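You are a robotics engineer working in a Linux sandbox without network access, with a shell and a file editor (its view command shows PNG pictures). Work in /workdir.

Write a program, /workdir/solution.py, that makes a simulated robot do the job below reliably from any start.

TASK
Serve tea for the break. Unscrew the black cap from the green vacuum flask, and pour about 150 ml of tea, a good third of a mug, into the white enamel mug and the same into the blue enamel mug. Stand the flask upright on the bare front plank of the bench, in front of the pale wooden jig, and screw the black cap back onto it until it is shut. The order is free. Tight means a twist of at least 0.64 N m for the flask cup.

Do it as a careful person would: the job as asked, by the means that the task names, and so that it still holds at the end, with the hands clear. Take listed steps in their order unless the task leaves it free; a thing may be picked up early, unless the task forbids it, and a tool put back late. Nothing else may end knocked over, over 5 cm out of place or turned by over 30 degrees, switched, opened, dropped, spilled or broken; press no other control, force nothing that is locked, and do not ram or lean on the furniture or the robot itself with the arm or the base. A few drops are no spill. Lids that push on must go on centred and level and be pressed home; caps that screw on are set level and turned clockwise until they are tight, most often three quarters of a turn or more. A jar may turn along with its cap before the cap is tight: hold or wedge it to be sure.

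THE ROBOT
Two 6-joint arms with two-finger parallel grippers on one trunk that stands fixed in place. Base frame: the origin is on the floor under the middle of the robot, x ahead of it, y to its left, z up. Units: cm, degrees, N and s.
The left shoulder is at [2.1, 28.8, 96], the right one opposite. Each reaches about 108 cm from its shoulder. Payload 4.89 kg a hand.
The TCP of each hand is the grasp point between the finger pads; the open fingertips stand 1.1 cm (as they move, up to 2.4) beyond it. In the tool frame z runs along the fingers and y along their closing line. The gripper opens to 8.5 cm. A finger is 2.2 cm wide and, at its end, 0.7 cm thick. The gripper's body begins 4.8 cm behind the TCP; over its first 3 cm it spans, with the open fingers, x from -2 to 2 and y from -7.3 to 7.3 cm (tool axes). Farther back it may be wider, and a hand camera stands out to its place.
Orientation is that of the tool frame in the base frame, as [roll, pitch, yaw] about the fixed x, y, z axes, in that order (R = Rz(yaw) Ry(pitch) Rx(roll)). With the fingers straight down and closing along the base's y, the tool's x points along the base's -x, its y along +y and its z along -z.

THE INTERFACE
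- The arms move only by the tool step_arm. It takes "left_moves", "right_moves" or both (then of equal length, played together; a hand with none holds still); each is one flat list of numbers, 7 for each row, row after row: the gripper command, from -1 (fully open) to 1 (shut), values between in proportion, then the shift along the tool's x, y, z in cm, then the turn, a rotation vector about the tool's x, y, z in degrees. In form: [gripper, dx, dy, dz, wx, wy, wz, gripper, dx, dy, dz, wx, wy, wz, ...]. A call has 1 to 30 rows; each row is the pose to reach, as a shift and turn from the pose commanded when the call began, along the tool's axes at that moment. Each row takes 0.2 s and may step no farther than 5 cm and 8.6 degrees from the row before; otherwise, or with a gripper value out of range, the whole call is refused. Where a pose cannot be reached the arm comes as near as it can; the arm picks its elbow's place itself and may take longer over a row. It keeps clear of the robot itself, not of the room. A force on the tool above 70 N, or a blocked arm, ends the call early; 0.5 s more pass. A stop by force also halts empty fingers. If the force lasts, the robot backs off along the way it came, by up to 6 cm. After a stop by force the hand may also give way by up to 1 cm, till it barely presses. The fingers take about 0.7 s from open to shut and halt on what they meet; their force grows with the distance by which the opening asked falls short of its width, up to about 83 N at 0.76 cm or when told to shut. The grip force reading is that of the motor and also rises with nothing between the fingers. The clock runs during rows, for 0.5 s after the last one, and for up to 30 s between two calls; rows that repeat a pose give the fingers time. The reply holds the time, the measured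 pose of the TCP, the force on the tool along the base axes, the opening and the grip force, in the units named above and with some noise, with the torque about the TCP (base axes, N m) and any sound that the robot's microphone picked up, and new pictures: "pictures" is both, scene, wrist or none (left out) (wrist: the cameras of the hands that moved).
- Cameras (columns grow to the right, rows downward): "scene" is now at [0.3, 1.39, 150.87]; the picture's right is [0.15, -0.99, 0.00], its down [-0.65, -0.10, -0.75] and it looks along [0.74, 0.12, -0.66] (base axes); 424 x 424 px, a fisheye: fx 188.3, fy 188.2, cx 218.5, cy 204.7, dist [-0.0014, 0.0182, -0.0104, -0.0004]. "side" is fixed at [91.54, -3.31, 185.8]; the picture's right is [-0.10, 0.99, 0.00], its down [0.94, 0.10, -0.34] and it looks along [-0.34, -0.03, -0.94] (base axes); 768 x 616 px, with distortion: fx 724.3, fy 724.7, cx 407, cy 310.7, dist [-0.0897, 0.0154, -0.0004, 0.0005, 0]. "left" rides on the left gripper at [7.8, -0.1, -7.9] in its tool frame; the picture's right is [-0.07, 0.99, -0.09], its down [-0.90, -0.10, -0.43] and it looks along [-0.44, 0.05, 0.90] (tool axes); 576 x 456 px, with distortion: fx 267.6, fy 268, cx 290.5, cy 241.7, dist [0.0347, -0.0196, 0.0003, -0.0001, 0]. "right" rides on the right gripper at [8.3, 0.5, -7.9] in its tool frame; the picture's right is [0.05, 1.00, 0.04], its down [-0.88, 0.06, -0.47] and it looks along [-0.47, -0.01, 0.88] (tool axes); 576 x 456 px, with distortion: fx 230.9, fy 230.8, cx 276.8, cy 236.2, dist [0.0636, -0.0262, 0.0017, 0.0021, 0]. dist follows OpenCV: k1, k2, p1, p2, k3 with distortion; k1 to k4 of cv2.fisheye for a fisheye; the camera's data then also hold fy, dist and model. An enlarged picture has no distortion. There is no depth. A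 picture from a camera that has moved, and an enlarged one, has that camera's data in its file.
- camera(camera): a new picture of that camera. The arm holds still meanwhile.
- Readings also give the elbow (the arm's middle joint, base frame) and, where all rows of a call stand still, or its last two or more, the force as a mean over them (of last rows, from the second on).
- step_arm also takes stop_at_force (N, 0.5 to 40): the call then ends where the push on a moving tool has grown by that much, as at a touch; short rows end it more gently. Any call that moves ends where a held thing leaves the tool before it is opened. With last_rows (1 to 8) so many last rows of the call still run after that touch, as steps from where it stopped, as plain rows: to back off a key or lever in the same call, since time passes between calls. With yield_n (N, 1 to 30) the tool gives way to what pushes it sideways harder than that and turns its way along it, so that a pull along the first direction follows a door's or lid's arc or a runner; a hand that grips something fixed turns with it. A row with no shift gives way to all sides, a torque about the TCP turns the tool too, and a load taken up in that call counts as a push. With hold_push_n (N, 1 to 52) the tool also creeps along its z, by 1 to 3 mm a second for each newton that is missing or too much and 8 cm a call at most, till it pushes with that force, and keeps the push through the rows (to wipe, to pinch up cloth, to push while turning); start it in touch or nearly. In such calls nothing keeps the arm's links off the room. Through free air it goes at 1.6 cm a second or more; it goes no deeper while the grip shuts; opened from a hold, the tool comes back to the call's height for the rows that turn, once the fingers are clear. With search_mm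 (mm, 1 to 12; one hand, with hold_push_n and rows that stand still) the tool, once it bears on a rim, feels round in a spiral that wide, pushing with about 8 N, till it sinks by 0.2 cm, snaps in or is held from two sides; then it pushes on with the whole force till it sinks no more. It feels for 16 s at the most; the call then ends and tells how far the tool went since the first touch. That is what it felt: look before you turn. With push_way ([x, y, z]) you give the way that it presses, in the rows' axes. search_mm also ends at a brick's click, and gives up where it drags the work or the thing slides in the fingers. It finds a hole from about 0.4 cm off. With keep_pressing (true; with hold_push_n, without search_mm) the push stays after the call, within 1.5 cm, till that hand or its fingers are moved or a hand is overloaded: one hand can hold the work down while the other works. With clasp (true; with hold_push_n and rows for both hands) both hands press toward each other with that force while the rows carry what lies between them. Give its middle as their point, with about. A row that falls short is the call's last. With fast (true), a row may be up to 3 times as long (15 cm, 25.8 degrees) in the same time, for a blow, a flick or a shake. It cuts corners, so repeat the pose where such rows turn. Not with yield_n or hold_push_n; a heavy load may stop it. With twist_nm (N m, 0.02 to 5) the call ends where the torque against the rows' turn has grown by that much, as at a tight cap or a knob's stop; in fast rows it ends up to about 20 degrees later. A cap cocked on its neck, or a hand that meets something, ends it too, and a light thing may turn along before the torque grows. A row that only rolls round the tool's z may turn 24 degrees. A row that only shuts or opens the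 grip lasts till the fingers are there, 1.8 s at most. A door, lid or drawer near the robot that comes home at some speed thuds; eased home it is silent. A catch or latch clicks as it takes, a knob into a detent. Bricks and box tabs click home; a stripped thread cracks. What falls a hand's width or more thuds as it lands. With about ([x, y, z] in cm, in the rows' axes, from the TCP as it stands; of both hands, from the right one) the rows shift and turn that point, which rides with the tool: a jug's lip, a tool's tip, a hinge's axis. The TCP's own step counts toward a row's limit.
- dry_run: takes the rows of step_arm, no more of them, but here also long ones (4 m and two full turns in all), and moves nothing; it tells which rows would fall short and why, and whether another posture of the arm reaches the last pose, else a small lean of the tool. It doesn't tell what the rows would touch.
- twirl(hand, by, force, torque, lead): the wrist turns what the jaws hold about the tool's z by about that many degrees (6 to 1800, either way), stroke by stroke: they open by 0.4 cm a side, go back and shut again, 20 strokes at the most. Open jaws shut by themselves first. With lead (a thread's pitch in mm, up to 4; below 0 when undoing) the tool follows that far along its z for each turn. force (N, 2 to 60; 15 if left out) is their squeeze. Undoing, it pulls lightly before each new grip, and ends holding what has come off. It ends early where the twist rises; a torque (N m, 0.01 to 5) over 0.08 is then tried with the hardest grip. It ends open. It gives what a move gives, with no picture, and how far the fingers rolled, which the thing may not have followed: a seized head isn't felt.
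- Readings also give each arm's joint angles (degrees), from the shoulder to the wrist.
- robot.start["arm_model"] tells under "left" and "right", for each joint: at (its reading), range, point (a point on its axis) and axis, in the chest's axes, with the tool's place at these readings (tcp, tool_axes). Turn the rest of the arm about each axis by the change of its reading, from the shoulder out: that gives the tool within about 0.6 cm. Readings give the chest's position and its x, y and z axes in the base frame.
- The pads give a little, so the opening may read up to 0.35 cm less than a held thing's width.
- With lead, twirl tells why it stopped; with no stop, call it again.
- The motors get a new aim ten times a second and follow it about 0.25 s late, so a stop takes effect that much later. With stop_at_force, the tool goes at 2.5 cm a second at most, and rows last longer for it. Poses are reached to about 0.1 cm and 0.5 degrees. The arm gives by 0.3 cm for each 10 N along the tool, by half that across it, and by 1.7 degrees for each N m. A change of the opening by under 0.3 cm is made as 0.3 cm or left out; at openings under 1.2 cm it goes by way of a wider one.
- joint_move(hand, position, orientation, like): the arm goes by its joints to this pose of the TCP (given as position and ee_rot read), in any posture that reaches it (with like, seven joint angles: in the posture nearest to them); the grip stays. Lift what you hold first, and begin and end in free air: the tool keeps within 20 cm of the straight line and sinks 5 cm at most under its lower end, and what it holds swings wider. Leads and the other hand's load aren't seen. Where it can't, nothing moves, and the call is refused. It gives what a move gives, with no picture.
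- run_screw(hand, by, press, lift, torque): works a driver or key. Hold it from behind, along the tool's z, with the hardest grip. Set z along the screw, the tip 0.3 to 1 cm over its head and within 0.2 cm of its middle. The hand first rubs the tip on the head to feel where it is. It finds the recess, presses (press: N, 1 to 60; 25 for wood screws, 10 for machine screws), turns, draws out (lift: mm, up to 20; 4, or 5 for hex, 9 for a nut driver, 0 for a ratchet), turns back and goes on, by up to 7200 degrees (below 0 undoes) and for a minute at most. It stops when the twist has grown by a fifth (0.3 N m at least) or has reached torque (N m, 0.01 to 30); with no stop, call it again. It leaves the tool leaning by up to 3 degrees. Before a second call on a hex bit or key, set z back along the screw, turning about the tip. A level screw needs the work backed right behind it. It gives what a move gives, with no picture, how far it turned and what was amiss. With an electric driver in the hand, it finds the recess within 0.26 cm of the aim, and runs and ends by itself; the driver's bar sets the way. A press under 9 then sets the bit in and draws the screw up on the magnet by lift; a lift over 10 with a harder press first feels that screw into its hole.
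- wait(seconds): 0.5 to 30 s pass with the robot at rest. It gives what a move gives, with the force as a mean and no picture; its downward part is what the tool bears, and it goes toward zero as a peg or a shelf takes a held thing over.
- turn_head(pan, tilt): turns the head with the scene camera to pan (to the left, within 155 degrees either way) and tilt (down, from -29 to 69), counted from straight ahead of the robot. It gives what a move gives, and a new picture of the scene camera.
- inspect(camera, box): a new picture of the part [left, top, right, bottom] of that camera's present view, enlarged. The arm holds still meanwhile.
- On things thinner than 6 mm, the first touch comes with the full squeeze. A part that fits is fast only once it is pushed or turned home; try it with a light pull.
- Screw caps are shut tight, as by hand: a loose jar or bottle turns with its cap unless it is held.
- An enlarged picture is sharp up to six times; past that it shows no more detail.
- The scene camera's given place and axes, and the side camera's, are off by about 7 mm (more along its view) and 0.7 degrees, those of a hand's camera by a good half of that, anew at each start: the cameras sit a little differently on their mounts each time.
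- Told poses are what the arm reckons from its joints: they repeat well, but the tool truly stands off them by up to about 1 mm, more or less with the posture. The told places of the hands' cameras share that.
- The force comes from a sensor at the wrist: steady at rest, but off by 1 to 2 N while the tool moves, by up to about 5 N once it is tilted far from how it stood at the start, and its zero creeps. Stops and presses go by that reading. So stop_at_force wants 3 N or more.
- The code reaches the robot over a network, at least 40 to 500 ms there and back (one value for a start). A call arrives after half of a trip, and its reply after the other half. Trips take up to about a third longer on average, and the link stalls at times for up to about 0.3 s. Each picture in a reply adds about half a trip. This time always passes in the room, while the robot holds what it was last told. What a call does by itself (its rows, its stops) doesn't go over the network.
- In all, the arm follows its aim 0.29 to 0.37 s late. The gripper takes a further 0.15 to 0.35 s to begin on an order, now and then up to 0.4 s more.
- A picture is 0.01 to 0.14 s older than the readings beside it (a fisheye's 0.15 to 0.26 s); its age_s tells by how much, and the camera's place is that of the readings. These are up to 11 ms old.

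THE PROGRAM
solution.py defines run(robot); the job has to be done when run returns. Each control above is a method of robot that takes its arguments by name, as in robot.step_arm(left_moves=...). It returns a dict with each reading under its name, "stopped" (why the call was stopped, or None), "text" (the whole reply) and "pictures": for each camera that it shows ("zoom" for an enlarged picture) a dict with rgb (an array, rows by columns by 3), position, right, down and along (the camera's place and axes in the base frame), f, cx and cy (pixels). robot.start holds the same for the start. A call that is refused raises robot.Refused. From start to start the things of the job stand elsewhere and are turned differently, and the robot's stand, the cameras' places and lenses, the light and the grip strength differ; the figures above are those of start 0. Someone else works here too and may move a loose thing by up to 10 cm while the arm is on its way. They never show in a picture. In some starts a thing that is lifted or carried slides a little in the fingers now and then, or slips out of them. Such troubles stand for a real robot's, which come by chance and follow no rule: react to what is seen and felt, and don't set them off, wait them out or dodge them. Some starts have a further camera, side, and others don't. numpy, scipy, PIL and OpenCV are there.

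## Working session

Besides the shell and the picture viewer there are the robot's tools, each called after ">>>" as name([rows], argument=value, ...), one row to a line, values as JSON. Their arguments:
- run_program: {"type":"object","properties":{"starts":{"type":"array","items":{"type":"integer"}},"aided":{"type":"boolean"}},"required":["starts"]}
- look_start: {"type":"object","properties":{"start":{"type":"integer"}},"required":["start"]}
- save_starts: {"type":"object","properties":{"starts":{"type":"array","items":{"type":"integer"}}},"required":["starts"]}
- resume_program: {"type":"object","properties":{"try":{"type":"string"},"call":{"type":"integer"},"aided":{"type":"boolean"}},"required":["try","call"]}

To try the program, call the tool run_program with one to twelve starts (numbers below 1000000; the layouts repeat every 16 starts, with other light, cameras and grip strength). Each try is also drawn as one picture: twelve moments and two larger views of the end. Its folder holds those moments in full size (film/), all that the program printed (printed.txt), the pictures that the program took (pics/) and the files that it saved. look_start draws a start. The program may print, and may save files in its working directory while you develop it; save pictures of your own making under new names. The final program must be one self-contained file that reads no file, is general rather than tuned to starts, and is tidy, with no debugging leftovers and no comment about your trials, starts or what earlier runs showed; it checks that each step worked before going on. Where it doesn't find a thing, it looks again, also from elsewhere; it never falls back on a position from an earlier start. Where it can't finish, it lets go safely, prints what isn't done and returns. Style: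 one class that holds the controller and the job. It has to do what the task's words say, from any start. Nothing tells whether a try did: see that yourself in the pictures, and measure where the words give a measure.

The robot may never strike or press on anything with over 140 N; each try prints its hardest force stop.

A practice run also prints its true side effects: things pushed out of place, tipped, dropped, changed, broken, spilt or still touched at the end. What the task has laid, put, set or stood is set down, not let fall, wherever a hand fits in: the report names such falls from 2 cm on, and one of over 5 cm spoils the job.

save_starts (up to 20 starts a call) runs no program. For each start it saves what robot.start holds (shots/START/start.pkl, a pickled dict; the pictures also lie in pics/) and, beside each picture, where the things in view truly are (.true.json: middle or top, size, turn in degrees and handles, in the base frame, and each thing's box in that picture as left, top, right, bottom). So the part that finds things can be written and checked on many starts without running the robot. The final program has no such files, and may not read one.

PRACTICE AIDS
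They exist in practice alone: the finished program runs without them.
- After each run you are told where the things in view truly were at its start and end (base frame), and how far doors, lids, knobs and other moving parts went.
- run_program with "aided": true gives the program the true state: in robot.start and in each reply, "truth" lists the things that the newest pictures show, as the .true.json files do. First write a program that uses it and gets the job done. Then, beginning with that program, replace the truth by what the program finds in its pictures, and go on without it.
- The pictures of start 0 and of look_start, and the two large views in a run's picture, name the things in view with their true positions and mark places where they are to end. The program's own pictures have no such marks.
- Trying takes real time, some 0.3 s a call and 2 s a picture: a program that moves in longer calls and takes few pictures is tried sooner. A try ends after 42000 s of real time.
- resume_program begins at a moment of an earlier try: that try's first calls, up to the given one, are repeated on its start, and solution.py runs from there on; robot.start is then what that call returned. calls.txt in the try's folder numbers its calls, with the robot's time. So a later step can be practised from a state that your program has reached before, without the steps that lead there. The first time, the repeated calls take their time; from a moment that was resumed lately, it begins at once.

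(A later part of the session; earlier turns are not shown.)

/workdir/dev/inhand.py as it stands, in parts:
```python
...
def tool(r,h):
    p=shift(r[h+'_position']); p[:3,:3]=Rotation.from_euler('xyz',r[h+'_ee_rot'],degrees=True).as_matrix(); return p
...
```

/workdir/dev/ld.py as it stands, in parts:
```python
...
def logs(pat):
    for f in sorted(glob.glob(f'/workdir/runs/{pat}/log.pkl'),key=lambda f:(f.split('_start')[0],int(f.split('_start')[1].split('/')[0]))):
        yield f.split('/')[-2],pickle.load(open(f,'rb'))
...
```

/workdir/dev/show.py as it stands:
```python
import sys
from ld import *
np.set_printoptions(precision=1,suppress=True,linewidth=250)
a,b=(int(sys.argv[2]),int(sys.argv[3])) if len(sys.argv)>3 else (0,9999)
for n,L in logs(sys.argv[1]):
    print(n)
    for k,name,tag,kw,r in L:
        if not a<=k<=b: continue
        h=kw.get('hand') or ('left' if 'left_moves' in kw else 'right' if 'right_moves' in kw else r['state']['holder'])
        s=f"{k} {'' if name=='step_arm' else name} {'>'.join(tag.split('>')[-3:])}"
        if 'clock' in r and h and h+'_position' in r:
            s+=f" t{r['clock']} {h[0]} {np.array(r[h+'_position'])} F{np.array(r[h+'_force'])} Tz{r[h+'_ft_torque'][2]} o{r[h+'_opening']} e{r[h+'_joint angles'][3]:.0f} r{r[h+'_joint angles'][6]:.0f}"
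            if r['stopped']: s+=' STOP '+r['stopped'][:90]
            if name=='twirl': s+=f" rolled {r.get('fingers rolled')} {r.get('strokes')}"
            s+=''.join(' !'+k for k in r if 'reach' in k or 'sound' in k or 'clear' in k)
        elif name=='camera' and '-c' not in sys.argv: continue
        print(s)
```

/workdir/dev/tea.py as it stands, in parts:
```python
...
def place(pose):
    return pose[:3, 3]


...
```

```bash
cd /workdir/dev && cat ld.py lay.py mont.py; sed -n 1,80p base.py; python3 show.py 009_start7 | tail -40
```

```text
import pickle,glob,sys,numpy as np,cv2
from base import heading,UP
def logs(pat):
    for f in sorted(glob.glob(f'/workdir/runs/{pat}/log.pkl'),key=lambda f:(f.split('_start')[0],int(f.split('_start')[1].split('/')[0]))):
        yield f.split('/')[-2],pickle.load(open(f,'rb'))
def truth(r):
    T=r['truth']
    f=[t for t in T if t['name']=='vacuum flask'][0]; zb=f['centre'][2]-12.65
    F=np.array([*f['centre'][:2],zb])
    mugs=sorted([np.array([*t['centre'][:2],t['foot_top_z'][0]])-1.6*heading(t['yaw']) for t in T if 'mug' in t['name']],key=lambda m:m[1])
    B=[t for t in T if 'bench' in t['name']]
    return F,mugs,B[0] if B else None
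import json,glob,numpy as np
from base import *
def layout(s):
    T=[]
    for f in glob.glob(f'/workdir/shots/{s}/pics/*.true.json'):
        for t in json.load(open(f))['things']:
            t.pop('box',None)
            if t not in T: T.append(t)
    return T
if __name__=='__main__':
  np.set_printoptions(precision=1,suppress=True)
  for s in range(16):
    T=layout(s)
    f=[t for t in T if t['name']=='vacuum flask'][0]
    ms=sorted([t for t in T if 'mug' in t['name']],key=lambda t:t['centre'][1])
    B=[t for t in T if 'bench' in t['name']][0]
    n=heading(B['yaw']+90); t_=heading(B['yaw']+180); b=np.array(B['top'])
    loc=lambda p:np.array([(p-b)@n,(p-b)@t_])
    print(s,'B',b,B['yaw']+90,'F',np.array(f['centre'][:2]),loc(np.array(f['centre'])),f['size'],*[('M',(np.array(m['centre'])-1.6*heading(m['yaw']))[:2],loc(np.array(m['centre'])-1.6*heading(m['yaw'])),m['yaw'],m['size']) for m in ms])
import sys, numpy as np, cv2
def mont(imgs, cols, out, w=None):
    if w:
        imgs=[cv2.resize(i,(w,int(i.shape[0]*w/i.shape[1])),interpolation=cv2.INTER_AREA if w<i.shape[1] else cv2.INTER_CUBIC) for i in imgs]
    H=max(i.shape[0] for i in imgs); W=max(i.shape[1] for i in imgs)
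    rows=(len(imgs)+cols-1)//cols
    M=np.zeros((rows*H,cols*W,3),np.uint8)
    for k,i in enumerate(imgs):
        M[k//cols*H:k//cols*H+i.shape[0],k%cols*W:k%cols*W+i.shape[1]]=i
    cv2.imwrite(out,M)
if __name__=='__main__':
    out=sys.argv[1]; cols=int(sys.argv[2]); w=int(sys.argv[3])
    ims=[]
    for f in sys.argv[4:]:
        i=cv2.imread(f); cv2.putText(i,f[-28:],(3,14),0,0.45,(0,255,255),1); ims.append(i)
    mont(ims,cols,out,w or None)
import math, pickle
import numpy as np, cv2
from scipy.spatial.transform import Rotation as Rot

def unit(v):
    v=np.asarray(v,float); return v/np.linalg.norm(v)
def turn(axis,deg):
    return cv2.Rodrigues(np.asarray(axis,float)*math.radians(deg))[0]
def rotvec(R):
    return np.degrees(Rot.from_matrix(R).as_rotvec())
UP=np.array([0,0,1.])
def heading(deg):
    return np.array([math.cos(math.radians(deg)),math.sin(math.radians(deg)),0])
def level_tool(yaw,pitch=0):
    """fingers along heading yaw, pitched down, camera on top"""
    z=heading(yaw); x=UP; y=np.cross(z,x)
    R=np.column_stack([x,y,z])
    return R@turn([0,1,0],-pitch)
class Arm:
    def __init__(s,model,chest,axes):
        A=np.array(axes,float).T; c=np.array(chest,float)
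        s.idx=[i for i,a in enumerate(model['axis']) if np.linalg.norm(a)>0.5]
        s.at=np.array(model['at'])[s.idx]; s.range=np.array(model['range'])[s.idx]
        s.point=np.array(model['point'])[s.idx]@A.T+c
        s.axis=np.array([unit(A@model['axis'][i]) for i in s.idx])
        s.tcp=A@model['tcp']+c; s.R=A@np.array(model['tool_axes']).T
    def fk(s,q):
        R=np.eye(3); t=np.zeros(3); P=[];Ax=[]
        for p,a,d in zip(s.point,s.axis,np.asarray(q)-s.at):
            P.append(R@p+t);Ax.append(R@a)
            Q=turn(a,d); t=t+R@(p-Q@p); R=R@Q
        return R@s.tcp+t,R@s.R,np.array(P),np.array(Ax)
    def ik(s,p,R,q):
        q=np.array(q,float)
        for _ in range(60):
            pp,RR,P,Ax=s.fk(q)
            e=np.r_[p-pp,20*Rot.from_matrix(R@RR.T).as_rotvec()]
            if np.linalg.norm(e)<0.02: return q
            J=np.vstack([np.cross(Ax,pp-P).T,20*Ax.T])
            dq=np.linalg.solve(J.T@J+0.5*np.eye(6),J.T@e)
            q+=np.degrees(dq*min(1,0.4/np.abs(dq).max()))
        return None
def project(pic,P):
    P=np.atleast_2d(P)-pic['position']
    X=np.stack([P@pic['right'],P@pic['down'],P@pic['along']],-1)
    x,y=X[:,0]/X[:,2],X[:,1]/X[:,2]
    k=pic.get('dist'); r2=x*x+y*y
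    if pic.get('model')=='fisheye':
        r=np.sqrt(r2)+1e-12; t=np.arctan(r); s=t*(1+k[0]*t**2+k[1]*t**4+k[2]*t**6+k[3]*t**8)/r; x,y=x*s,y*s
    elif k is not None:
        s=1+k[0]*r2+k[1]*r2**2+k[4]*r2**3
        x,y=x*s+2*k[2]*x*y+k[3]*(r2+2*x*x),y*s+k[2]*(r2+2*y*y)+2*k[3]*x*y
    return np.stack([pic['f']*x+pic['cx'],pic.get('fy',pic['f'])*y+pic['cy']],-1)
def boxat(pic,P,half):
    u,v=project(pic,P)[0]; return [int(u-half),int(v-half),int(u+half),int(v+half)]
117  regrip>take_flask>move t194.3 l [68.   8.4 93.5] F[-3.6  2.1  0.4] Tz-0.09 o8.51 e111 r-0
119  regrip>take_flask>move t195.9 l [77.   4.8 91.7] F[-4.5  1.7  0.8] Tz0.01 o8.51 e94 r-0
121  regrip>take_flask>move t198.6 l [84.3  2.  90.4] F[-3.9  1.8  0.6] Tz-0.04 o8.51 e77 r-1
123  regrip>take_flask>set_grip t200.9 l [84.3  2.  90.4] F[-4.5  2.1  0.4] Tz-0.05 o7.18 e77 r-1
124  face_mug>carry>guide t202.6 l [84.4  2.  92.1] F[-2.9  2.3 -0.5] Tz-0.03 o7.18 e77 r-1
126  bring>carry>guide t204.5 l [84.4  2.  93.5] F[-4.   1.7 -7. ] Tz-0.03 o7.18 e76 r-1
128  bring>carry>guide t205.5 l [84.9  2.1 93.7] F[-4.3  1.7 -6.4] Tz-0.03 o7.18 e74 r-1
130  bring>set_down>lower t207.0 l [85.   2.  92.5] F[-4.3  1.5 -6.3] Tz0.02 o7.18 e74 r-1
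131  bring>set_down>lower t208.5 l [85.   2.1 92.2] F[-4.8  1.  -3.2] Tz0.0 o7.18 e75 r-1 STOP stopped in row 5 (left hand): the force on the tool changed by as much as was asked; the c
132  regrip>stand_flask>set_grip t209.8 l [85.   2.1 92.2] F[-4.1  1.6  0.5] Tz0.0 o8.51 e74 r-1
133  regrip>stand_flask>move t212.7 l [72.1  7.2 93.9] F[-3.8  1.7  0.5] Tz-0.02 o8.51 e102 r-1
134  regrip>take_flask>move t213.7 l [68.2  8.7 93.5] F[-3.6  1.5  0.1] Tz-0.03 o8.51 e111 r-0
136  regrip>take_flask>move t215.4 l [77.3  4.9 91.7] F[-4.2  1.6  0.3] Tz-0.01 o8.51 e93 r-0
138  regrip>take_flask>move t218.0 l [84.3  2.1 90.5] F[-4.   1.8  0.1] Tz-0.03 o8.51 e78 r-1
140  regrip>take_flask>set_grip t220.3 l [84.3  2.1 90.5] F[-3.7  4.3  1. ] Tz-0.03 o7.26 e78 r-1
141  face_mug>carry>guide t221.9 l [84.4  2.  92. ] F[-4.3  1.6 -6.8] Tz-0.01 o7.26 e77 r-0
143  face_mug>carry>guide t224.3 l [93.5 -5.6 92.1] F[-4.   3.2 -5.4] Tz-0.06 o7.18 e43 r-2
145  face_mug>lean>guide t226.8 l [93.5 -4.8 92.6] F[-3.5  2.4 -5.9] Tz-0.04 o7.18 e30 r-26
147  serve>lean>guide t230.1 l [93.1 -7.9 87.8] F[-4.4 -0.3 -7.6] Tz0.07 o7.18 e28 r-65
149  serve>lean>guide t231.3 l [93.2 -7.8 87.8] F[-4.4 -0.1 -7.4] Tz0.04 o7.18 e28 r-65
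151  face_mug>lean>guide t234.6 l [93.4 -4.8 92.7] F[-3.3  2.3 -6. ] Tz-0.06 o7.18 e31 r-27
153  bring>lean>guide t237.0 l [93.4 -5.8 92.1] F[-4.2  3.1 -5.3] Tz-0.03 o7.18 e43 r-2
155  bring>carry>guide t239.8 l [80.5 -9.8 92.2] F[-3.9  2.6 -6. ] Tz-0.09 o7.18 e70 r-0
157  bring>set_down>lower t241.3 l [80.5 -9.8 90.9] F[-4.5  2.6 -5.4] Tz-0.04 o7.18 e71 r-0
158  bring>set_down>lower t242.7 l [80.5 -9.8 90.8] F[-4.6  2.6 -2.7] Tz-0.04 o7.18 e71 r-0 STOP stopped in row 4 (left hand): the force on the tool changed by as much as was asked; the c
159  recap>move t246.3 r [ 84.1 -43.9 108.2] F[ 0.1 -0.3 -2.1] Tz-0.02 o7.37 e43 r-174
160  recap>move t250.6 r [ 80.8 -10.  108.1] F[ 0.1 -1.2 -1.2] Tz-0.02 o7.37 e30 r-149
161  recap>move t251.5 r [ 80.9 -10.  108.3] F[ 0.  -0.6 -1.3] Tz-0.03 o7.37 e28 r-149
162  recap>lower t254.5 r [ 80.9 -10.  102.4] F[ 0.  -0.8 -1.1] Tz0.01 o7.37 e40 r-149
163  recap>lower t257.9 r [ 80.9 -10.  100.9] F[0.7 0.  0.4] Tz-0.01 o7.37 e42 r-149 STOP stopped in row 14 (right hand): the force on the tool changed by as much as was asked; the
164 twirl recap t289.1 r [ 80.8 -10.1 100.7] F[ 0.4 -0.7 -1. ] Tz-0.01 o8.51 e43 r-15 STOP the twist at the wrist rose to the torque asked for rolled 352.0 4
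165  recap>set_grip t290.0 r [ 80.8 -10.1 100.7] F[ 0.3 -0.8 -0.8] Tz-0.01 o8.51 e43 r-15
166  recap>move t291.9 r [ 80.8 -10.1 107.8] F[ 0.7 -0.8 -1.4] Tz-0.02 o8.51 e30 r-15
167  recap>move t294.7 r [ 60.8 -25.  112.6] F[ 0.9  0.  -1.4] Tz-0.02 o8.51 e83 r-25
168  bring>carry>guide t296.3 l [80.5 -9.8 92. ] F[-4.2  2.7 -6.7] Tz-0.08 o7.3 e70 r-0
170  bring>carry>guide t297.6 l [81.4 -7.9 92.1] F[-4.9  2.2 -5.8] Tz0.01 o7.3 e71 r-0
172  bring>set_down>lower t299.0 l [81.4 -7.9 91. ] F[-3.8  2.3 -6.3] Tz-0.04 o7.3 e72 r-0
173  bring>set_down>lower t300.4 l [81.4 -7.9 90.9] F[-4.6  2.3 -3.1] Tz-0.02 o7.3 e72 r-0 STOP stopped in row 4 (left hand): the force on the tool changed by as much as was asked; the c
174  stand_flask>set_grip t301.6 l [81.4 -7.9 90.9] F[-3.9  2.4  0.8] Tz-0.08 o8.51 e72 r-0
175  stand_flask>move t304.5 l [68.9 -1.6 92.1] F[-3.6  2.3  0.8] Tz-0.08 o8.51 e100 r-0
```

```bash
cd /workdir/dev && python3 - <<'E'
from ld import *
for n,L in logs('009_start*'):
    print(n)
    for k,name,tag,kw,r in L:
        if name=='twirl':
            print(k,kw,r['stopped'],r.get('fingers rolled'),r.get('strokes'),[ (a,b) for a,b in r.items() if isinstance(b,str) and a not in('text','stopped')])
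    print(L[-1][4]['text'][:1500] if n.endswith('7') else '')
E
cat ../runs/009_start7/printed.txt | tail -30; ls ../runs/009_start7
```

```text
009_start0
38 {'hand': 'right', 'by': -900, 'force': 60, 'torque': 3, 'lead': -3} it has come off its thread and is still held -550.0 4 []

009_start7
38 {'hand': 'right', 'by': -900, 'force': 60, 'torque': 3, 'lead': -3} it has come off its thread and is still held -550.0 4 []
164 {'hand': 'right', 'by': 900, 'force': 60, 'torque': 1.1, 'lead': 3} the twist at the wrist rose to the torque asked for 352.0 4 []
clock: 304.5
left_position: [68.94, -1.56, 92.12]
left_ee_rot: [179.1, -85.0, -26.1]
left_force: [-3.6, 2.3, 0.8]
left_ft_torque: [0.02, 0.01, -0.08]
left_opening: 8.51
left_finger_force: 0.1
left_joint angles: [23.5, 33.7, 0.0, 100.1, 38.9, -86.5, -0.2]
left_elbow: [27.4, 32.01, 131.29]
right_position: [60.76, -25.02, 112.65]
right_ee_rot: [-180.0, -0.1, -151.5]
right_force: [0.8, 0.1, -1.2]
right_ft_torque: [0.0, 0.11, -0.02]
right_opening: 8.51
right_finger_force: 0.0
right_joint angles: [3.7, 8.9, 0.0, 82.7, 91.6, 90.0, -24.7]
right_elbow: [12.49, -40.89, 138.01]
left joints allow a turn about the tool's z of: [170.0, -170.0]
chest position: [0.0, -0.02, 96.0]
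chest axes: [[1.0, 0.0, 0.0], [0.0, 1.0, 0.0], [0.0, 0.0, 1.0]]
head pan, tilt: [0.0, 38.1]
009_start10
38 {'hand': 'left', 'by': -900, 'force': 60, 'torque': 3, 'lead': -3} it has come off its thread and is still held -470.0 4 []
104 {'hand': 'left', 'by': 900, 'force': 60, 'torque': 1.1, 'lead': 3} the grip shut on nothing 480.0 3 []

009_start11
38 {'hand': 'left', 'by': -900, 'force': 60, 'torque': 3, 'lead': -3} it has come off its thread and is still held -460.0 4 []
108 {'hand': 'left', 'by': 900, 'force': 60, 'torque': 1.1, 'lead': 3} the grip shut on nothing 660.0 4 []

roll [ 18  -2  24   2 -12  -2   3   0]
path [-50   1  48   4  39  -1   8  -4]
The left mug holds about 150 ml.
The right mug holds about 150 ml.
Tea is served.
calls.txt
film
film.png
log.pkl
pics
printed.txt
solution.py
```

```bash
cd /workdir/dev && python3 - <<'E'
from ld import *
for n,L in logs('009_start7'):
    for t in L[2][4]['truth']: print(t)
    print([ (k,r['text']) for k,name,tag,kw,r in L if name=='twirl'][1])
E
cat ../runs/007_start1/printed.txt | head -80; ls ../runs/007_start1; cat a6.py | head -120
```

```text
{'name': 'vacuum flask', 'centre': [91.5, 12.8, 90.1], 'size': [7.6, 7.6, 25.3], 'yaw': -71.0, 'tilt': 0, 'foot_top_z': [77.4, 102.7]}
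{'name': 'enamel mug', 'centre': [81.6, 44.6, 81.4], 'size': [11.8, 8.6, 8.0], 'yaw': -73.0, 'tilt': 0, 'foot_top_z': [77.4, 85.4], 'handles': [[83.3, 39.2, 82.5]]}
{'name': 'enamel mug', 'centre': [93.1, -19.2, 81.4], 'size': [11.8, 8.6, 8.0], 'yaw': 56.0, 'tilt': 0, 'foot_top_z': [77.4, 85.4], 'handles': [[96.3, -14.5, 82.5]]}
{'name': 'bare bench front', 'top': [85.0, 5.5, 77.4], 'size': [124.0, 25.0], 'yaw': -85.0}
(164, 'clock: 289.1\nleft_position: [80.45, -9.81, 90.89]\nleft_ee_rot: [177.0, -85.1, -25.2]\nleft_force: [-5.5, 1.9, -0.9]\nleft_mean force: [-5.47, 2.43, -1.06]\nleft_ft_torque: [-0.04, 0.06, -0.05]\nleft_opening: 7.3\nleft_finger_force: 51.5\nleft_joint angles: [25.7, 50.3, 0.0, 70.7, 26.2, -87.5, 0.0]\nleft_elbow: [35.2, 27.19, 123.11]\nright_position: [80.8, -10.05, 100.72]\nright_ee_rot: [-179.9, -0.2, -151.6]\nright_force: [0.4, -0.7, -1.0]\nright_mean force: [0.37, -0.76, -0.76]\nright_ft_torque: [0.08, 0.05, -0.01]\nright_opening: 8.51\nright_finger_force: 0.1\nright_joint angles: [13.7, 47.0, 0.0, 43.0, 89.8, 90.2, -14.7]\nright_elbow: [36.11, -33.99, 124.98]\nchest position: [0.0, -0.02, 96.0]\nchest axes: [[1.0, 0.0, 0.0], [0.0, 1.0, 0.0], [0.0, 0.0, 1.0]]\nhead pan, tilt: [0.0, 38.1]\nfingers rolled: 352.0\nstrokes: 4\nstopped: the twist at the wrist rose to the torque asked for')
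[38.1, 27.6, 0.0, 99.2, 31.5, -103.1, 1.2]
[-0.1, 37.9]
fingers rolled: -500.0
strokes: 4
stopped: it has come off its thread and is still held
cap grip 7.33
flask grip 7.14
82 [(81.9, -9.02), (82.9, -9.17), (83.9, -9.14)]
88 [(85.9, -8.5), (86.9, -7.98), (87.8, -7.73)]
94 [(90.1, -7.4), (91.1, -6.9), (92.1, -6.67)]
100 [(94.1, -6.16), (95.1, -6.07), (96.0, -6.01)]
108 [(98.1, -5.45), (99.0, -5.45), (100.0, -5.46)]
calls.txt
film
film.png
log.pkl
pics
printed.txt
solution.py
import pickle,sys,glob,numpy as np,time
for f in sorted(glob.glob(sys.argv[1]+'_start*/log.pkl')):
    L=pickle.load(open(f,'rb'))
    H=[x for x in L if x[1]=='joint_move'][0][3]['hand']; C='left' if H=='right' else 'right'
    print(f,H,time.ctime(L[0][4]['wall'][0])[11:19],time.ctime(L[-1][4]['wall'][1])[11:19]); out=[]; prev={}; last=None
    for n,name,tag,kw,r in L:
        T=r.get('truth',[])
        if 'clock' not in r: continue
        fl=[t for t in T if t['name']=='vacuum flask']; cp=[t for t in T if t['name']=='flask cup']
        s=None
        if tag in('F','grip') and fl: s='%s%.1f/%d'%(tag[0],round(2*(r[H+'_position'][2]-fl[0]['centre'][2]-1.35))/2+0,fl[0]['tilt'])+('(%s,%d)'%(r[H+'_opening'],r[H+'_finger_force']) if tag=='grip' else '')
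        if tag=='C' and cp: s='C%.1f/%d'%(round(5*(r[C+'_position'][2]-cp[0]['centre'][2]))/5+0,cp[0]['tilt'])
        if s: out.append(s if s!=last else '.'); last=s
        if r['stopped'] and tag!='down' and name!='twirl': out.append('[%d %s]'%(n,r['stopped'][:110]))
        ms=[t['centre'][:2] for t in T if 'mug' in t['name']]
        if len(ms)==2:
            if 'm' in prev and np.abs(np.array(ms)-prev['m']).max()>0.3: out.append('MUG%d %s->%s'%(n,prev['m'],ms))
            prev['m']=ms
        if fl and n<14:
            if 'f' in prev and np.abs(np.array(fl[0]['centre'])-prev['f']).max()>0.3: out.append('FLASK%d %s %s->%s'%(n,tag,prev['f'],fl[0]['centre']))
            prev['f']=fl[0]['centre']
    print('   ',' '.join(out))
```

```bash
cd /workdir/dev && python3 show.py 009_start10 28 112; python3 show.py 009_start11 100 112;  python3 show.py 009_start0 28 50
```

```text
009_start10
28  bring>carry>guide t38.0 r [81.4  7.  90.9] F[ 1.3  4.3 -6.4] Tz-0.38 o7.32 e73 r-0
30  bring>carry>guide t39.6 r [81.9 10.  91. ] F[ 0.5  3.6 -5.9] Tz-0.33 o7.32 e68 r-0
32  bring>set_down>lower t41.5 r [81.9 10.  90. ] F[ 1.1  3.6 -5.9] Tz-0.27 o7.32 e68 r-0
33  bring>set_down>lower t43.5 r [81.9 10.  89.4] F[ 0.6  3.5 -1.9] Tz-0.34 o7.32 e68 r-0 STOP stopped in row 7 (right hand): the force on the tool changed by as much as was asked; the 
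34  uncap>move t47.5 l [ 72.   10.  115.5] F[0.  0.2 0.5] Tz0.0 o8.53 e43 r43
35  uncap>move t49.6 l [ 82.1  10.  105.4] F[-0.3 -0.2 -0.1] Tz0.02 o8.53 e30 r40
36  uncap>lower t52.9 l [82.1 10.  99.4] F[-0.3  0.3  0.4] Tz0.01 o8.53 e41 r40
37  uncap>set_grip t55.1 l [82.1 10.1 99.4] F[-0.6  0.7  0.9] Tz0.02 o7.37 e40 r40
38 twirl uncap t93.3 l [ 81.9  10.  100.4] F[ 0.   0.  -0.5] Tz-0.02 o7.32 e40 r150 STOP it has come off its thread and is still held rolled -470.0 4
39  uncap>move t96.1 l [ 81.9  10.  107.5] F[-0.2  0.  -0.5] Tz-0.01 o7.32 e26 r150
40  uncap>rest_cap>move t100.7 l [ 81.6  46.  107.5] F[-0.1 -0.7 -0.2] Tz-0.01 o7.32 e51 r124
41  uncap>rest_cap>move t104.4 l [81.7 46.  82.6] F[ 0.  -0.4  0.5] Tz0.0 o7.32 e74 r124
42  uncap>rest_cap>lower t106.2 l [81.7 46.  80.3] F[0.5 0.  0.2] Tz0.01 o7.32 e74 r124
43  uncap>rest_cap>lower t108.5 l [81.7 46.  79.6] F[-0.1  0.3  1.4] Tz0.0 o7.32 e75 r124 STOP stopped in row 8 (left hand): the force on the tool changed by as much as was asked; the c
44  face_mug>carry>guide t110.3 r [81.9 10.  91. ] F[ 0.6  3.7 -6.2] Tz-0.34 o7.32 e67 r0
46  face_mug>carry>guide t112.9 r [70.5  6.8 91.1] F[ 0.1  3.1 -5.1] Tz-0.4 o7.32 e80 r3
48  face_mug>lean>guide t115.7 r [70.   7.9 91.4] F[ 0.   3.2 -5.3] Tz-0.38 o7.32 e74 r32
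50  serve>lean>guide t119.4 r [71.5  5.5 86.8] F[ 2.2  4.7 -5.9] Tz-0.2 o7.32 e94 r66
52  serve>dose>weigh t120.8 r [71.5  5.5 86.8] F[ 2.1  4.6 -5.7] Tz-0.22 o7.32 e94 r66
53  serve>dose t121.8 r [71.5  5.5 86.8] F[ 2.   4.  -6.4] Tz-0.15 o7.32 e94 r68
54  serve>dose>weigh t122.8 r [71.5  5.5 86.8] F[ 2.   4.3 -6.3] Tz-0.2 o7.32 e94 r68
55  serve>dose>weigh t123.8 r [71.5  5.5 86.8] F[ 1.8  4.  -6.5] Tz-0.19 o7.32 e94 r68
56  serve>dose t124.9 r [71.5  5.5 86.8] F[ 1.2  3.4 -5.6] Tz-0.18 o7.32 e94 r70
57  serve>dose>weigh t125.9 r [71.6  5.5 86.8] F[ 1.2  4.1 -5.4] Tz-0.24 o7.32 e94 r70
58  serve>dose>weigh t126.9 r [71.6  5.5 86.8] F[ 1.2  4.3 -5.6] Tz-0.26 o7.32 e94 r70
59  serve>dose t127.9 r [71.6  5.5 86.8] F[ 1.7  4.  -5.9] Tz-0.19 o7.32 e94 r68
60  serve>dose>weigh t128.9 r [71.6  5.5 86.8] F[ 1.9  4.3 -5.7] Tz-0.21 o7.32 e94 r68
61  serve>dose>weigh t129.9 r [71.6  5.5 86.8] F[ 1.9  4.2 -6. ] Tz-0.2 o7.32 e94 r68
62  serve>dose t130.9 r [71.6  5.5 86.8] F[ 1.5  3.9 -5.7] Tz-0.18 o7.32 e94 r66
63  serve>dose>weigh t131.9 r [71.6  5.5 86.8] F[ 1.6  4.  -5.8] Tz-0.19 o7.32 e94 r66
64  serve>dose>weigh t133.0 r [71.6  5.5 86.8] F[ 1.7  3.8 -5.4] Tz-0.15 o7.32 e94 r66
65  serve>dose>weigh t134.0 r [71.6  5.5 86.8] F[ 1.7  4.  -5.8] Tz-0.18 o7.32 e94 r66
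66  serve>dose t135.0 r [71.5  5.5 86.4] F[ 1.4  4.3 -5.7] Tz-0.25 o7.32 e95 r68
67  serve>dose>weigh t136.0 r [71.5  5.5 86.5] F[ 1.3  4.2 -5.6] Tz-0.24 o7.32 e95 r68
68  serve>dose>weigh t137.0 r [71.5  5.5 86.5] F[ 1.4  4.1 -5.5] Tz-0.22 o7.32 e95 r68
69  serve>dose t138.0 r [71.7  5.4 86.8] F[ 1.3  3.9 -6.4] Tz-0.22 o7.32 e94 r65
70  serve>dose>weigh t139.1 r [71.6  5.4 86.8] F[ 1.1  3.8 -5.8] Tz-0.22 o7.32 e94 r66
71  serve>dose>weigh t140.1 r [71.6  5.4 86.8] F[ 0.7  3.5 -6.4] Tz-0.21 o7.32 e94 r66
72  serve>dose t141.1 r [71.6  5.3 87.2] F[ 1.1  3.9 -6.6] Tz-0.23 o7.32 e94 r63
73  serve>dose>weigh t142.1 r [71.6  5.3 87.2] F[ 1.4  3.8 -6.5] Tz-0.2 o7.32 e94 r63
74  serve>dose>weigh t143.1 r [71.6  5.3 87.2] F[ 1.3  3.9 -6.6] Tz-0.23 o7.32 e94 r63
75  serve>dose t144.1 r [71.7  5.3 87.5] F[ 0.6  4.4 -6.3] Tz-0.34 o7.32 e93 r61
76  serve>dose>weigh t145.1 r [71.7  5.3 87.5] F[ 0.6  4.4 -6.3] Tz-0.35 o7.32 e93 r61
77  serve>dose>weigh t146.2 r [71.7  5.3 87.5] F[ 0.7  4.6 -6.2] Tz-0.37 o7.32 e93 r61
78  serve>lean>guide t147.6 r [71.6  5.4 86.8] F[ 1.   4.6 -6. ] Tz-0.31 o7.32 e94 r66
80  face_mug>lean>guide t151.2 r [70.1  7.9 91.4] F[-0.5  2.6 -5.6] Tz-0.3 o7.32 e74 r32
82  face_mug>lean>guide t154.0 r [70.5  7.  91.1] F[-0.9  2.9 -4.9] Tz-0.35 o7.32 e80 r4
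84  face_mug>carry>guide t155.7 r [71.6  9.9 90.9] F[-0.2  3.  -5.4] Tz-0.37 o7.32 e73 r3
86  face_mug>lean>guide t158.6 r [71.2  9.1 91.5] F[-0.1  2.8 -5.4] Tz-0.35 o7.32 e63 r-9
88  serve>lean>guide t161.4 r [72.6 11.8 89. ] F[-1.   0.8 -4.8] Tz-0.03 o7.32 e4 r-25 !right hand out of reach, approached as far as the arm can
90  serve>lean>guide t163.0 r [72.6 11.8 89.2] F[-0.9  0.4 -4.6] Tz0.0 o7.32 e3 r-25 !right hand out of reach, approached as far as the arm can
92  face_mug>lean>guide t165.8 r [71.2  9.1 91.5] F[-0.8  2.5 -5.3] Tz-0.3 o7.32 e62 r-9
94  bring>lean>guide t168.7 r [71.6 10.  91. ] F[-0.3  2.9 -5.6] Tz-0.35 o7.32 e73 r4
96  bring>carry>guide t171.3 r [81.   8.1 91.1] F[ 0.3  4.5 -6.2] Tz-0.45 o7.32 e72 r0
98  bring>set_down>lower t173.2 r [81.   8.1 89.9] F[ 1.   4.  -5.6] Tz-0.32 o7.32 e72 r0
99  bring>set_down>lower t175.1 r [81.1  8.1 89.5] F[ 1.4  4.4 -2.8] Tz-0.31 o7.32 e72 r0 STOP stopped in row 6 (right hand): the force on the tool changed by as much as was asked; the 
100  recap>move t178.9 l [ 81.7  46.  106.9] F[-0.1 -0.1 -0.5] Tz0.0 o7.32 e52 r124
101  recap>move t183.8 l [ 81.1   8.2 106.9] F[0.1 0.6 0.1] Tz0.01 o7.32 e27 r152
102  recap>move t184.8 l [ 81.2   8.2 106.9] F[0.2 0.6 0. ] Tz0.0 o7.32 e27 r152
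103  recap>lower t186.9 l [ 81.1   8.2 104.8] F[0.1 0.3 1.4] Tz0.0 o7.32 e32 r152 STOP stopped in row 7 (left hand): the force on the tool changed by as much as was asked; the c
104 twirl recap t224.2 l [ 81.4   5.9 105.5] F[ 5.  -5.4  3.3] Tz-0.04 o1.05 e4 r34 STOP the grip shut on nothing rolled 480.0 3
105  recap>set_grip t226.4 l [ 81.6   6.  105.4] F[ 0.3 -0.5  0.2] Tz0.01 o8.53 e2 r34
106  recap>move t227.4 l [ 81.6   6.  105.4] F[ 0.5 -0.7  0. ] Tz0.01 o8.53 e2 r34 !left hand out of reach, approached as far as the arm can
107  recap>move t228.6 l [ 81.5   6.  106. ] F[0.2 0.  0.4] Tz0.0 o8.53 e1 r34 !left hand out of reach, approached as far as the arm can
108  recap>move t229.8 l [ 81.4   6.1 106.6] F[-0.2 -0.4  0.4] Tz-0.02 o8.53 e5 r34 !left hand out of reach, approached as far as the arm can
009_start11
100  bring>carry>guide t172.3 r [74.8 -2.  91.5] F[-0.1 -5.3 -2.7] Tz0.64 o7.32 e95 r-0
102  bring>set_down>lower t174.0 r [74.8 -2.  90.5] F[-1.2 -5.2 -3.3] Tz0.56 o7.32 e95 r-0
103  bring>set_down>lower t176.0 r [74.8 -2.  89.9] F[-0.5 -5.  -0.9] Tz0.59 o7.32 e95 r-0 STOP stopped in row 7 (right hand): the force on the tool changed by as much as was asked; the 
104  recap>move t179.7 l [ 86.8  29.9 107.4] F[-0.1  0.7 -1.4] Tz0.0 o7.28 e30 r122
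105  recap>move t184.1 l [ 74.7  -2.  107.3] F[ 0.4  0.9 -0.1] Tz0.02 o7.28 e30 r146
106  recap>move t185.1 l [ 74.7  -2.  107.5] F[-0.1  0.8 -0.6] Tz0.0 o7.28 e29 r146
107  recap>lower t187.0 l [ 74.8  -1.9 105.4] F[-0.5  0.6  1. ] Tz0.01 o7.28 e34 r146 STOP stopped in row 7 (left hand): the force on the tool changed by as much as was asked; the c
108 twirl recap t239.6 l [ 74.8   0.8 105.7] F[-0.3  3.6  0.3] Tz0.02 o0.99 e50 r24 STOP the grip shut on nothing rolled 660.0 4
109  recap>set_grip t241.6 l [ 74.8   0.8 105.7] F[ 0.   0.3 -0.6] Tz-0.01 o8.53 e50 r24
110  recap>move t243.5 l [ 74.7   0.8 112.6] F[ 0.7  0.4 -1. ] Tz-0.05 o8.53 e37 r24
111  recap>move t246.5 l [ 54.7  15.8 117.6] F[ 0.1  0.5 -0.6] Tz-0.02 o8.53 e84 r15
112  bring>carry>guide t248.5 r [74.8 -2.  91.5] F[-1.1 -5.4 -4.3] Tz0.58 o7.32 e95 r-0
009_start0
28  bring>carry>guide t35.0 l [83.7 -4.8 91.1] F[ 5.5 -1.3 -9.8] Tz-0.17 o7.2 e71 r-0
30  bring>carry>guide t36.6 l [79.6 -6.1 91.2] F[ 5.6 -1.3 -9.3] Tz-0.21 o7.2 e77 r-0
32  bring>set_down>lower t38.2 l [79.5 -6.1 90.1] F[ 5.2 -1.6 -9.5] Tz-0.09 o7.2 e78 r-0
33  bring>set_down>lower t40.1 l [79.6 -6.1 89.5] F[ 5.1 -1.3 -6.2] Tz-0.09 o7.2 e78 r-0 STOP stopped in row 7 (left hand): the force on the tool changed by as much as was asked; the c
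34  uncap>move t44.1 r [ 69.6  -6.  115.4] F[-0.1 -0.6  0.4] Tz0.01 o8.53 e44 r46
35  uncap>move t46.0 r [ 79.5  -6.  105.5] F[0.1 0.  0.2] Tz0.01 o8.53 e33 r43
36  uncap>lower t49.2 r [79.5 -6.  99.5] F[0.1 0.1 0.2] Tz0.01 o8.53 e43 r43
37  uncap>set_grip t51.5 r [79.5 -6.  99.6] F[-0.5 -2.3  3. ] Tz0.01 o7.42 e43 r43
38 twirl uncap t92.1 r [ 79.5  -6.1 100.8] F[ 0.7 -0.2 -1. ] Tz-0.01 o7.24 e40 r-147 STOP it has come off its thread and is still held rolled -550.0 4
39  uncap>move t94.9 r [ 79.5  -6.1 107.8] F[ 0.   0.2 -1. ] Tz0.0 o7.24 e26 r-147
40  uncap>rest_cap>move t99.5 r [ 78.4 -44.  107.8] F[ 0.1  0.3 -0.8] Tz0.0 o7.24 e59 r-176 !right hand out of reach, approached as far as the arm can
41  uncap>rest_cap>move t100.7 r [ 78.4 -45.1 107.7] F[ 0.1  0.5 -0.7] Tz0.01 o7.24 e59 r-175 !right hand out of reach, approached as far as the arm can
42  uncap>rest_cap>move t101.9 r [ 78.4 -46.4 107.8] F[ 0.   0.3 -0.7] Tz0.0 o7.24 e59 r-175 !right hand out of reach, approached as far as the arm can
```

```bash
cd /workdir/dev && python3 - <<'E'
from inhand import *
for n,L in logs('009_start*'):
    print(n)
    for k,name,tag,kw,r in L:
        st=r['state']
        if st['hold'] is None or 'left_position' not in r: continue
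        if ('uncap' in tag and 'present' not in tag and 'rest_cap' not in tag) or ('recap' in tag and 'present' not in tag):
            H,C=st['holder'],st['capper']
            fl=tool(r,H)@np.linalg.inv(st['hold']); rel=np.linalg.inv(fl)@tool(r,C)
            T={t['name']:t for t in r.get('truth',[])}
            print(k,name,tag,place(rel),'axis',rel[:3,2],'flask up',fl[:3,2],{a:(b['centre'],b['tilt']) for a,b in T.items() if 'flask' in a})
E
```

```text
009_start0
34 step_arm uncap>move [-8.87 -4.31 38.99] axis [-0.   -0.01 -1.  ] flask up [-0. -0.  1.] {'vacuum flask': ([79.5, -6.1, 89.3], 0), 'flask cup': ([79.6, -6.1, 99.8], 0)}
35 step_arm uncap>move [-0.02  0.1  29.05] axis [-0. -0. -1.] flask up [-0. -0.  1.] {'vacuum flask': ([79.5, -6.1, 89.3], 0), 'flask cup': ([79.6, -6.1, 99.8], 0)}
36 step_arm uncap>lower [-0.02  0.11 23.05] axis [-0. -0. -1.] flask up [-0. -0.  1.] {'vacuum flask': ([79.5, -6.1, 89.3], 0), 'flask cup': ([79.6, -6.1, 99.8], 0)}
37 step_arm uncap>set_grip [ 0.03 -0.01 23.16] axis [ 0.  0. -1.] flask up [-0.  0.  1.] {'vacuum flask': ([79.6, -6.0, 89.3], 0), 'flask cup': ([79.6, -6.0, 99.8], 0)}
38 twirl uncap [ 0.06 -0.06 24.32] axis [-0.01 -0.01 -1.  ] flask up [-0. -0.  1.] {'vacuum flask': ([79.5, -6.0, 89.3], 0), 'flask cup': ([79.5, -6.0, 100.9], 0)}
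39 step_arm uncap>move [ 0.06 -0.03 31.31] axis [-0.01 -0.01 -1.  ] flask up [-0. -0.  1.] {'vacuum flask': ([79.5, -6.0, 89.3], 0), 'flask cup': ([79.5, -6.0, 107.8], 0)}
009_start7
34 step_arm uncap>move [-8.92 -4.66 38.96] axis [ 0.  0. -1.] flask up [0. 0. 1.] {'vacuum flask': ([81.1, -10.0, 90.1], 0), 'flask cup': ([81.1, -10.1, 100.7], 0)}
35 step_arm uncap>move [-0.05 -0.08 28.98] axis [ 0.  0. -1.] flask up [ 0. -0.  1.] {'vacuum flask': ([81.1, -10.0, 90.1], 0), 'flask cup': ([81.1, -10.1, 100.7], 0)}
36 step_arm uncap>lower [ 0.01 -0.02 22.97] axis [ 0.01  0.   -1.  ] flask up [ 0. -0.  1.] {'vacuum flask': ([81.1, -10.0, 90.1], 0), 'flask cup': ([81.1, -10.1, 100.7], 0)}
37 step_arm uncap>set_grip [ 0.02  0.06 23.02] axis [ 0.01  0.   -1.  ] flask up [ 0. -0.  1.] {'vacuum flask': ([81.0, -10.1, 90.1], 0), 'flask cup': ([81.1, -10.1, 100.7], 0)}
38 twirl uncap [ 0.21  0.11 24.  ] axis [-0. -0. -1.] flask up [-0. -0.  1.] {'vacuum flask': ([81.0, -10.1, 90.1], 0), 'flask cup': ([81.1, -10.0, 101.7], 0)}
39 step_arm uncap>move [ 0.2   0.08 31.  ] axis [-0. -0. -1.] flask up [-0. -0.  1.] {'vacuum flask': ([81.0, -10.1, 90.1], 0), 'flask cup': ([81.1, -10.1, 108.6], 0)}
159 step_arm recap>move [ 18.89 -28.38  30.39] axis [ 0.  0. -1.] flask up [0. 0. 1.] {'vacuum flask': ([80.9, -10.0, 90.1], 0), 'flask cup': ([84.1, -43.9, 108.4], 0)}
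160 step_arm recap>move [-0.04 -0.07 30.36] axis [ 0. -0. -1.] flask up [0. 0. 1.] {'vacuum flask': ([80.9, -10.0, 90.1], 0), 'flask cup': ([80.8, -10.0, 108.3], 0)}
161 step_arm recap>move [ 0.09 -0.03 30.5 ] axis [-0. -0. -1.] flask up [-0.  0.  1.] {'vacuum flask': ([80.9, -9.9, 90.1], 0), 'flask cup': ([80.9, -10.0, 108.5], 0)}
162 step_arm recap>lower [ 0.09  0.01 24.66] axis [-0. -0. -1.] flask up [-0.  0.  1.] {'vacuum flask': ([80.9, -9.9, 90.1], 0), 'flask cup': ([80.9, -10.0, 102.6], 0)}
163 step_arm recap>lower [ 0.06  0.05 23.09] axis [-0.01 -0.   -1.  ] flask up [-0.  0.  1.] {'vacuum flask': ([80.9, -10.0, 90.1], 0), 'flask cup': ([80.9, -10.0, 101.0], 0)}
164 twirl recap [ 0.05 -0.09 22.87] axis [-0.  0. -1.] flask up [0. 0. 1.] {'vacuum flask': ([80.7, -9.9, 90.2], 1), 'flask cup': ([80.9, -9.9, 100.7], 1)}
165 step_arm recap>set_grip [ 0.05 -0.09 22.87] axis [-0.  0. -1.] flask up [0. 0. 1.] {'vacuum flask': ([80.7, -9.9, 90.2], 1), 'flask cup': ([80.9, -9.9, 100.7], 1)}
166 step_arm recap>move [ 0.06 -0.13 29.9 ] axis [-0.  0. -1.] flask up [0. 0. 1.] {'vacuum flask': ([80.7, -9.9, 90.2], 1), 'flask cup': ([80.9, -9.9, 100.7], 1)}
167 step_arm recap>move [-10.51 -22.77  34.73] axis [-0.  0. -1.] flask up [0. 0. 1.] {'vacuum flask': ([80.7, -9.9, 90.2], 1), 'flask cup': ([80.9, -9.9, 100.7], 1)}
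009_start10
34 step_arm uncap>move [-8.59  4.43 39.11] axis [-0.01  0.   -1.  ] flask up [-0.01 -0.    1.  ] {'vacuum flask': ([81.9, 10.0, 89.0], 0), 'flask cup': ([81.8, 10.0, 99.5], 0)}
35 step_arm uncap>move [ 0.24 -0.08 28.99] axis [-0.01  0.   -1.  ] flask up [-0.01 -0.    1.  ] {'vacuum flask': ([81.9, 10.0, 89.0], 0), 'flask cup': ([81.8, 10.0, 99.5], 0)}
36 step_arm uncap>lower [ 0.2  -0.05 22.94] axis [-0.01  0.   -1.  ] flask up [-0.01 -0.    1.  ] {'vacuum flask': ([81.9, 10.0, 89.0], 0), 'flask cup': ([81.8, 10.0, 99.5], 0)}
37 step_arm uncap>set_grip [ 0.22 -0.02 22.99] axis [-0.01  0.   -1.  ] flask up [-0. -0.  1.] {'vacuum flask': ([81.9, 10.0, 89.0], 0), 'flask cup': ([81.9, 10.0, 99.5], 0)}
38 twirl uncap [-0.09  0.07 23.91] axis [-0.   -0.01 -1.  ] flask up [ 0. -0.  1.] {'vacuum flask': ([81.9, 9.9, 89.0], 0), 'flask cup': ([81.9, 10.0, 100.4], 0)}
39 step_arm uncap>move [-0.09  0.09 30.97] axis [-0.   -0.01 -1.  ] flask up [ 0. -0.  1.] {'vacuum flask': ([81.9, 9.9, 89.0], 0), 'flask cup': ([81.9, 10.0, 107.5], 0)}
100 step_arm recap>move [17.91 33.55 30.25] axis [-0.01 -0.   -1.  ] flask up [-0.   -0.01  1.  ] {'vacuum flask': ([81.1, 8.0, 89.0], 0), 'flask cup': ([81.7, 46.1, 107.0], 0)}
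101 step_arm recap>move [ 0.15  0.12 30.42] axis [-0.01 -0.   -1.  ] flask up [-0.   -0.01  1.  ] {'vacuum flask': ([81.1, 8.0, 89.0], 0), 'flask cup': ([81.2, 8.2, 106.9], 0)}
102 step_arm recap>move [ 0.18  0.13 30.44] axis [-0.01 -0.   -1.  ] flask up [-0.   -0.01  1.  ] {'vacuum flask': ([81.1, 8.0, 89.0], 0), 'flask cup': ([81.2, 8.2, 106.9], 0)}
103 step_arm recap>lower [ 0.11  0.13 28.39] axis [-0.01 -0.   -1.  ] flask up [-0.   -0.01  1.  ] {'vacuum flask': ([81.1, 8.0, 89.0], 0), 'flask cup': ([81.1, 8.2, 104.9], 0)}
104 twirl recap [-0.5  -3.03 28.83] axis [ 0.02  0.14 -0.99] flask up [-0.03  0.02  1.  ] {'vacuum flask': ([80.8, 8.4, 89.0], 2), 'flask cup': ([80.6, 8.7, 99.8], 2)}
105 step_arm recap>set_grip [-0.38 -2.08 28.97] axis [ 0.01  0.09 -1.  ] flask up [-0.01 -0.01  1.  ] {'vacuum flask': ([81.1, 8.0, 89.0], 0), 'flask cup': ([81.1, 8.1, 99.7], 0)}
106 step_arm recap>move [-0.38 -2.08 28.97] axis [ 0.01  0.09 -1.  ] flask up [-0.01 -0.01  1.  ] {'vacuum flask': ([81.1, 8.0, 89.0], 0), 'flask cup': ([81.1, 8.1, 99.7], 0)}
107 step_arm recap>move [-0.52 -1.98 29.52] axis [ 0.02  0.09 -1.  ] flask up [-0.01 -0.01  1.  ] {'vacuum flask': ([81.1, 8.0, 89.0], 0), 'flask cup': ([81.1, 8.1, 99.7], 0)}
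108 step_arm recap>move [-0.51 -1.87 30.12] axis [ 0.02  0.09 -1.  ] flask up [-0.01 -0.01  1.  ] {'vacuum flask': ([81.1, 8.0, 89.0], 0), 'flask cup': ([81.1, 8.1, 99.7], 0)}
009_start11
34 step_arm uncap>move [-9.1   3.93 38.94] axis [ 0.  0. -1.] flask up [-0.  0.  1.] {'vacuum flask': ([73.7, -4.0, 89.5], 0), 'flask cup': ([73.8, -3.9, 100.0], 0)}
35 step_arm uncap>move [ 0.01 -0.02 28.98] axis [-0.  0. -1.] flask up [-0.  0.  1.] {'vacuum flask': ([73.7, -4.0, 89.5], 0), 'flask cup': ([73.8, -3.9, 100.0], 0)}
36 step_arm uncap>lower [-0.01 -0.01 23.03] axis [ 0.  0. -1.] flask up [-0.  0.  1.] {'vacuum flask': ([73.7, -4.0, 89.5], 0), 'flask cup': ([73.8, -3.9, 100.0], 0)}
37 step_arm uncap>set_grip [ 0.02  0.1  23.11] axis [ 0. -0. -1.] flask up [ 0. -0.  1.] {'vacuum flask': ([73.7, -4.1, 89.5], 0), 'flask cup': ([73.8, -4.1, 100.0], 0)}
38 twirl uncap [ 0.32  0.07 24.1 ] axis [-0.02 -0.01 -1.  ] flask up [-0. -0.  1.] {'vacuum flask': ([73.8, -4.0, 89.5], 0), 'flask cup': ([73.8, -3.9, 100.9], 0)}
39 step_arm uncap>move [ 0.29  0.12 31.08] axis [-0.02 -0.01 -1.  ] flask up [-0. -0.  1.] {'vacuum flask': ([73.8, -4.0, 89.5], 0), 'flask cup': ([73.7, -4.0, 107.9], 0)}
104 step_arm recap>move [24.   24.34 30.47] axis [ 0. -0. -1.] flask up [-0. -0.  1.] {'vacuum flask': ([74.9, -1.9, 89.4], 0), 'flask cup': ([86.7, 29.9, 107.4], 1)}
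105 step_arm recap>move [ 0.07  0.12 30.53] axis [ 0. -0. -1.] flask up [-0. -0.  1.] {'vacuum flask': ([74.9, -1.9, 89.4], 0), 'flask cup': ([74.7, -2.0, 107.3], 1)}
106 step_arm recap>move [ 0.02  0.12 30.66] axis [-0.01 -0.   -1.  ] flask up [-0. -0.  1.] {'vacuum flask': ([74.9, -1.9, 89.4], 0), 'flask cup': ([74.6, -2.0, 107.5], 1)}
107 step_arm recap>lower [ 0.09  0.08 28.58] axis [-0.01  0.   -1.  ] flask up [-0. -0.  1.] {'vacuum flask': ([75.0, -1.9, 89.4], 0), 'flask cup': ([74.7, -2.0, 105.4], 1)}
108 twirl recap [ 1.34  3.13 28.7 ] axis [-0.07 -0.2  -0.98] flask up [ 0.   -0.02  1.  ] {'vacuum flask': ([75.0, -2.1, 89.5], 2), 'flask cup': ([74.9, -2.4, 100.1], 2)}
109 step_arm recap>set_grip [ 1.2   2.64 28.82] axis [-0.06 -0.18 -0.98] flask up [ 0.   -0.01  1.  ] {'vacuum flask': ([74.9, -1.9, 89.5], 1), 'flask cup': ([74.9, -2.0, 100.0], 1)}
110 step_arm recap>move [ 1.18  2.7  35.77] axis [-0.06 -0.18 -0.98] flask up [ 0.   -0.01  1.  ] {'vacuum flask': ([74.9, -1.9, 89.5], 1), 'flask cup': ([74.9, -2.0, 100.0], 1)}
111 step_arm recap>move [-11.04  24.55  40.64] axis [-0.06 -0.18 -0.98] flask up [ 0.   -0.01  1.  ] {'vacuum flask': ([74.9, -1.9, 89.5], 1), 'flask cup': ([74.9, -2.0, 100.0], 1)}
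```

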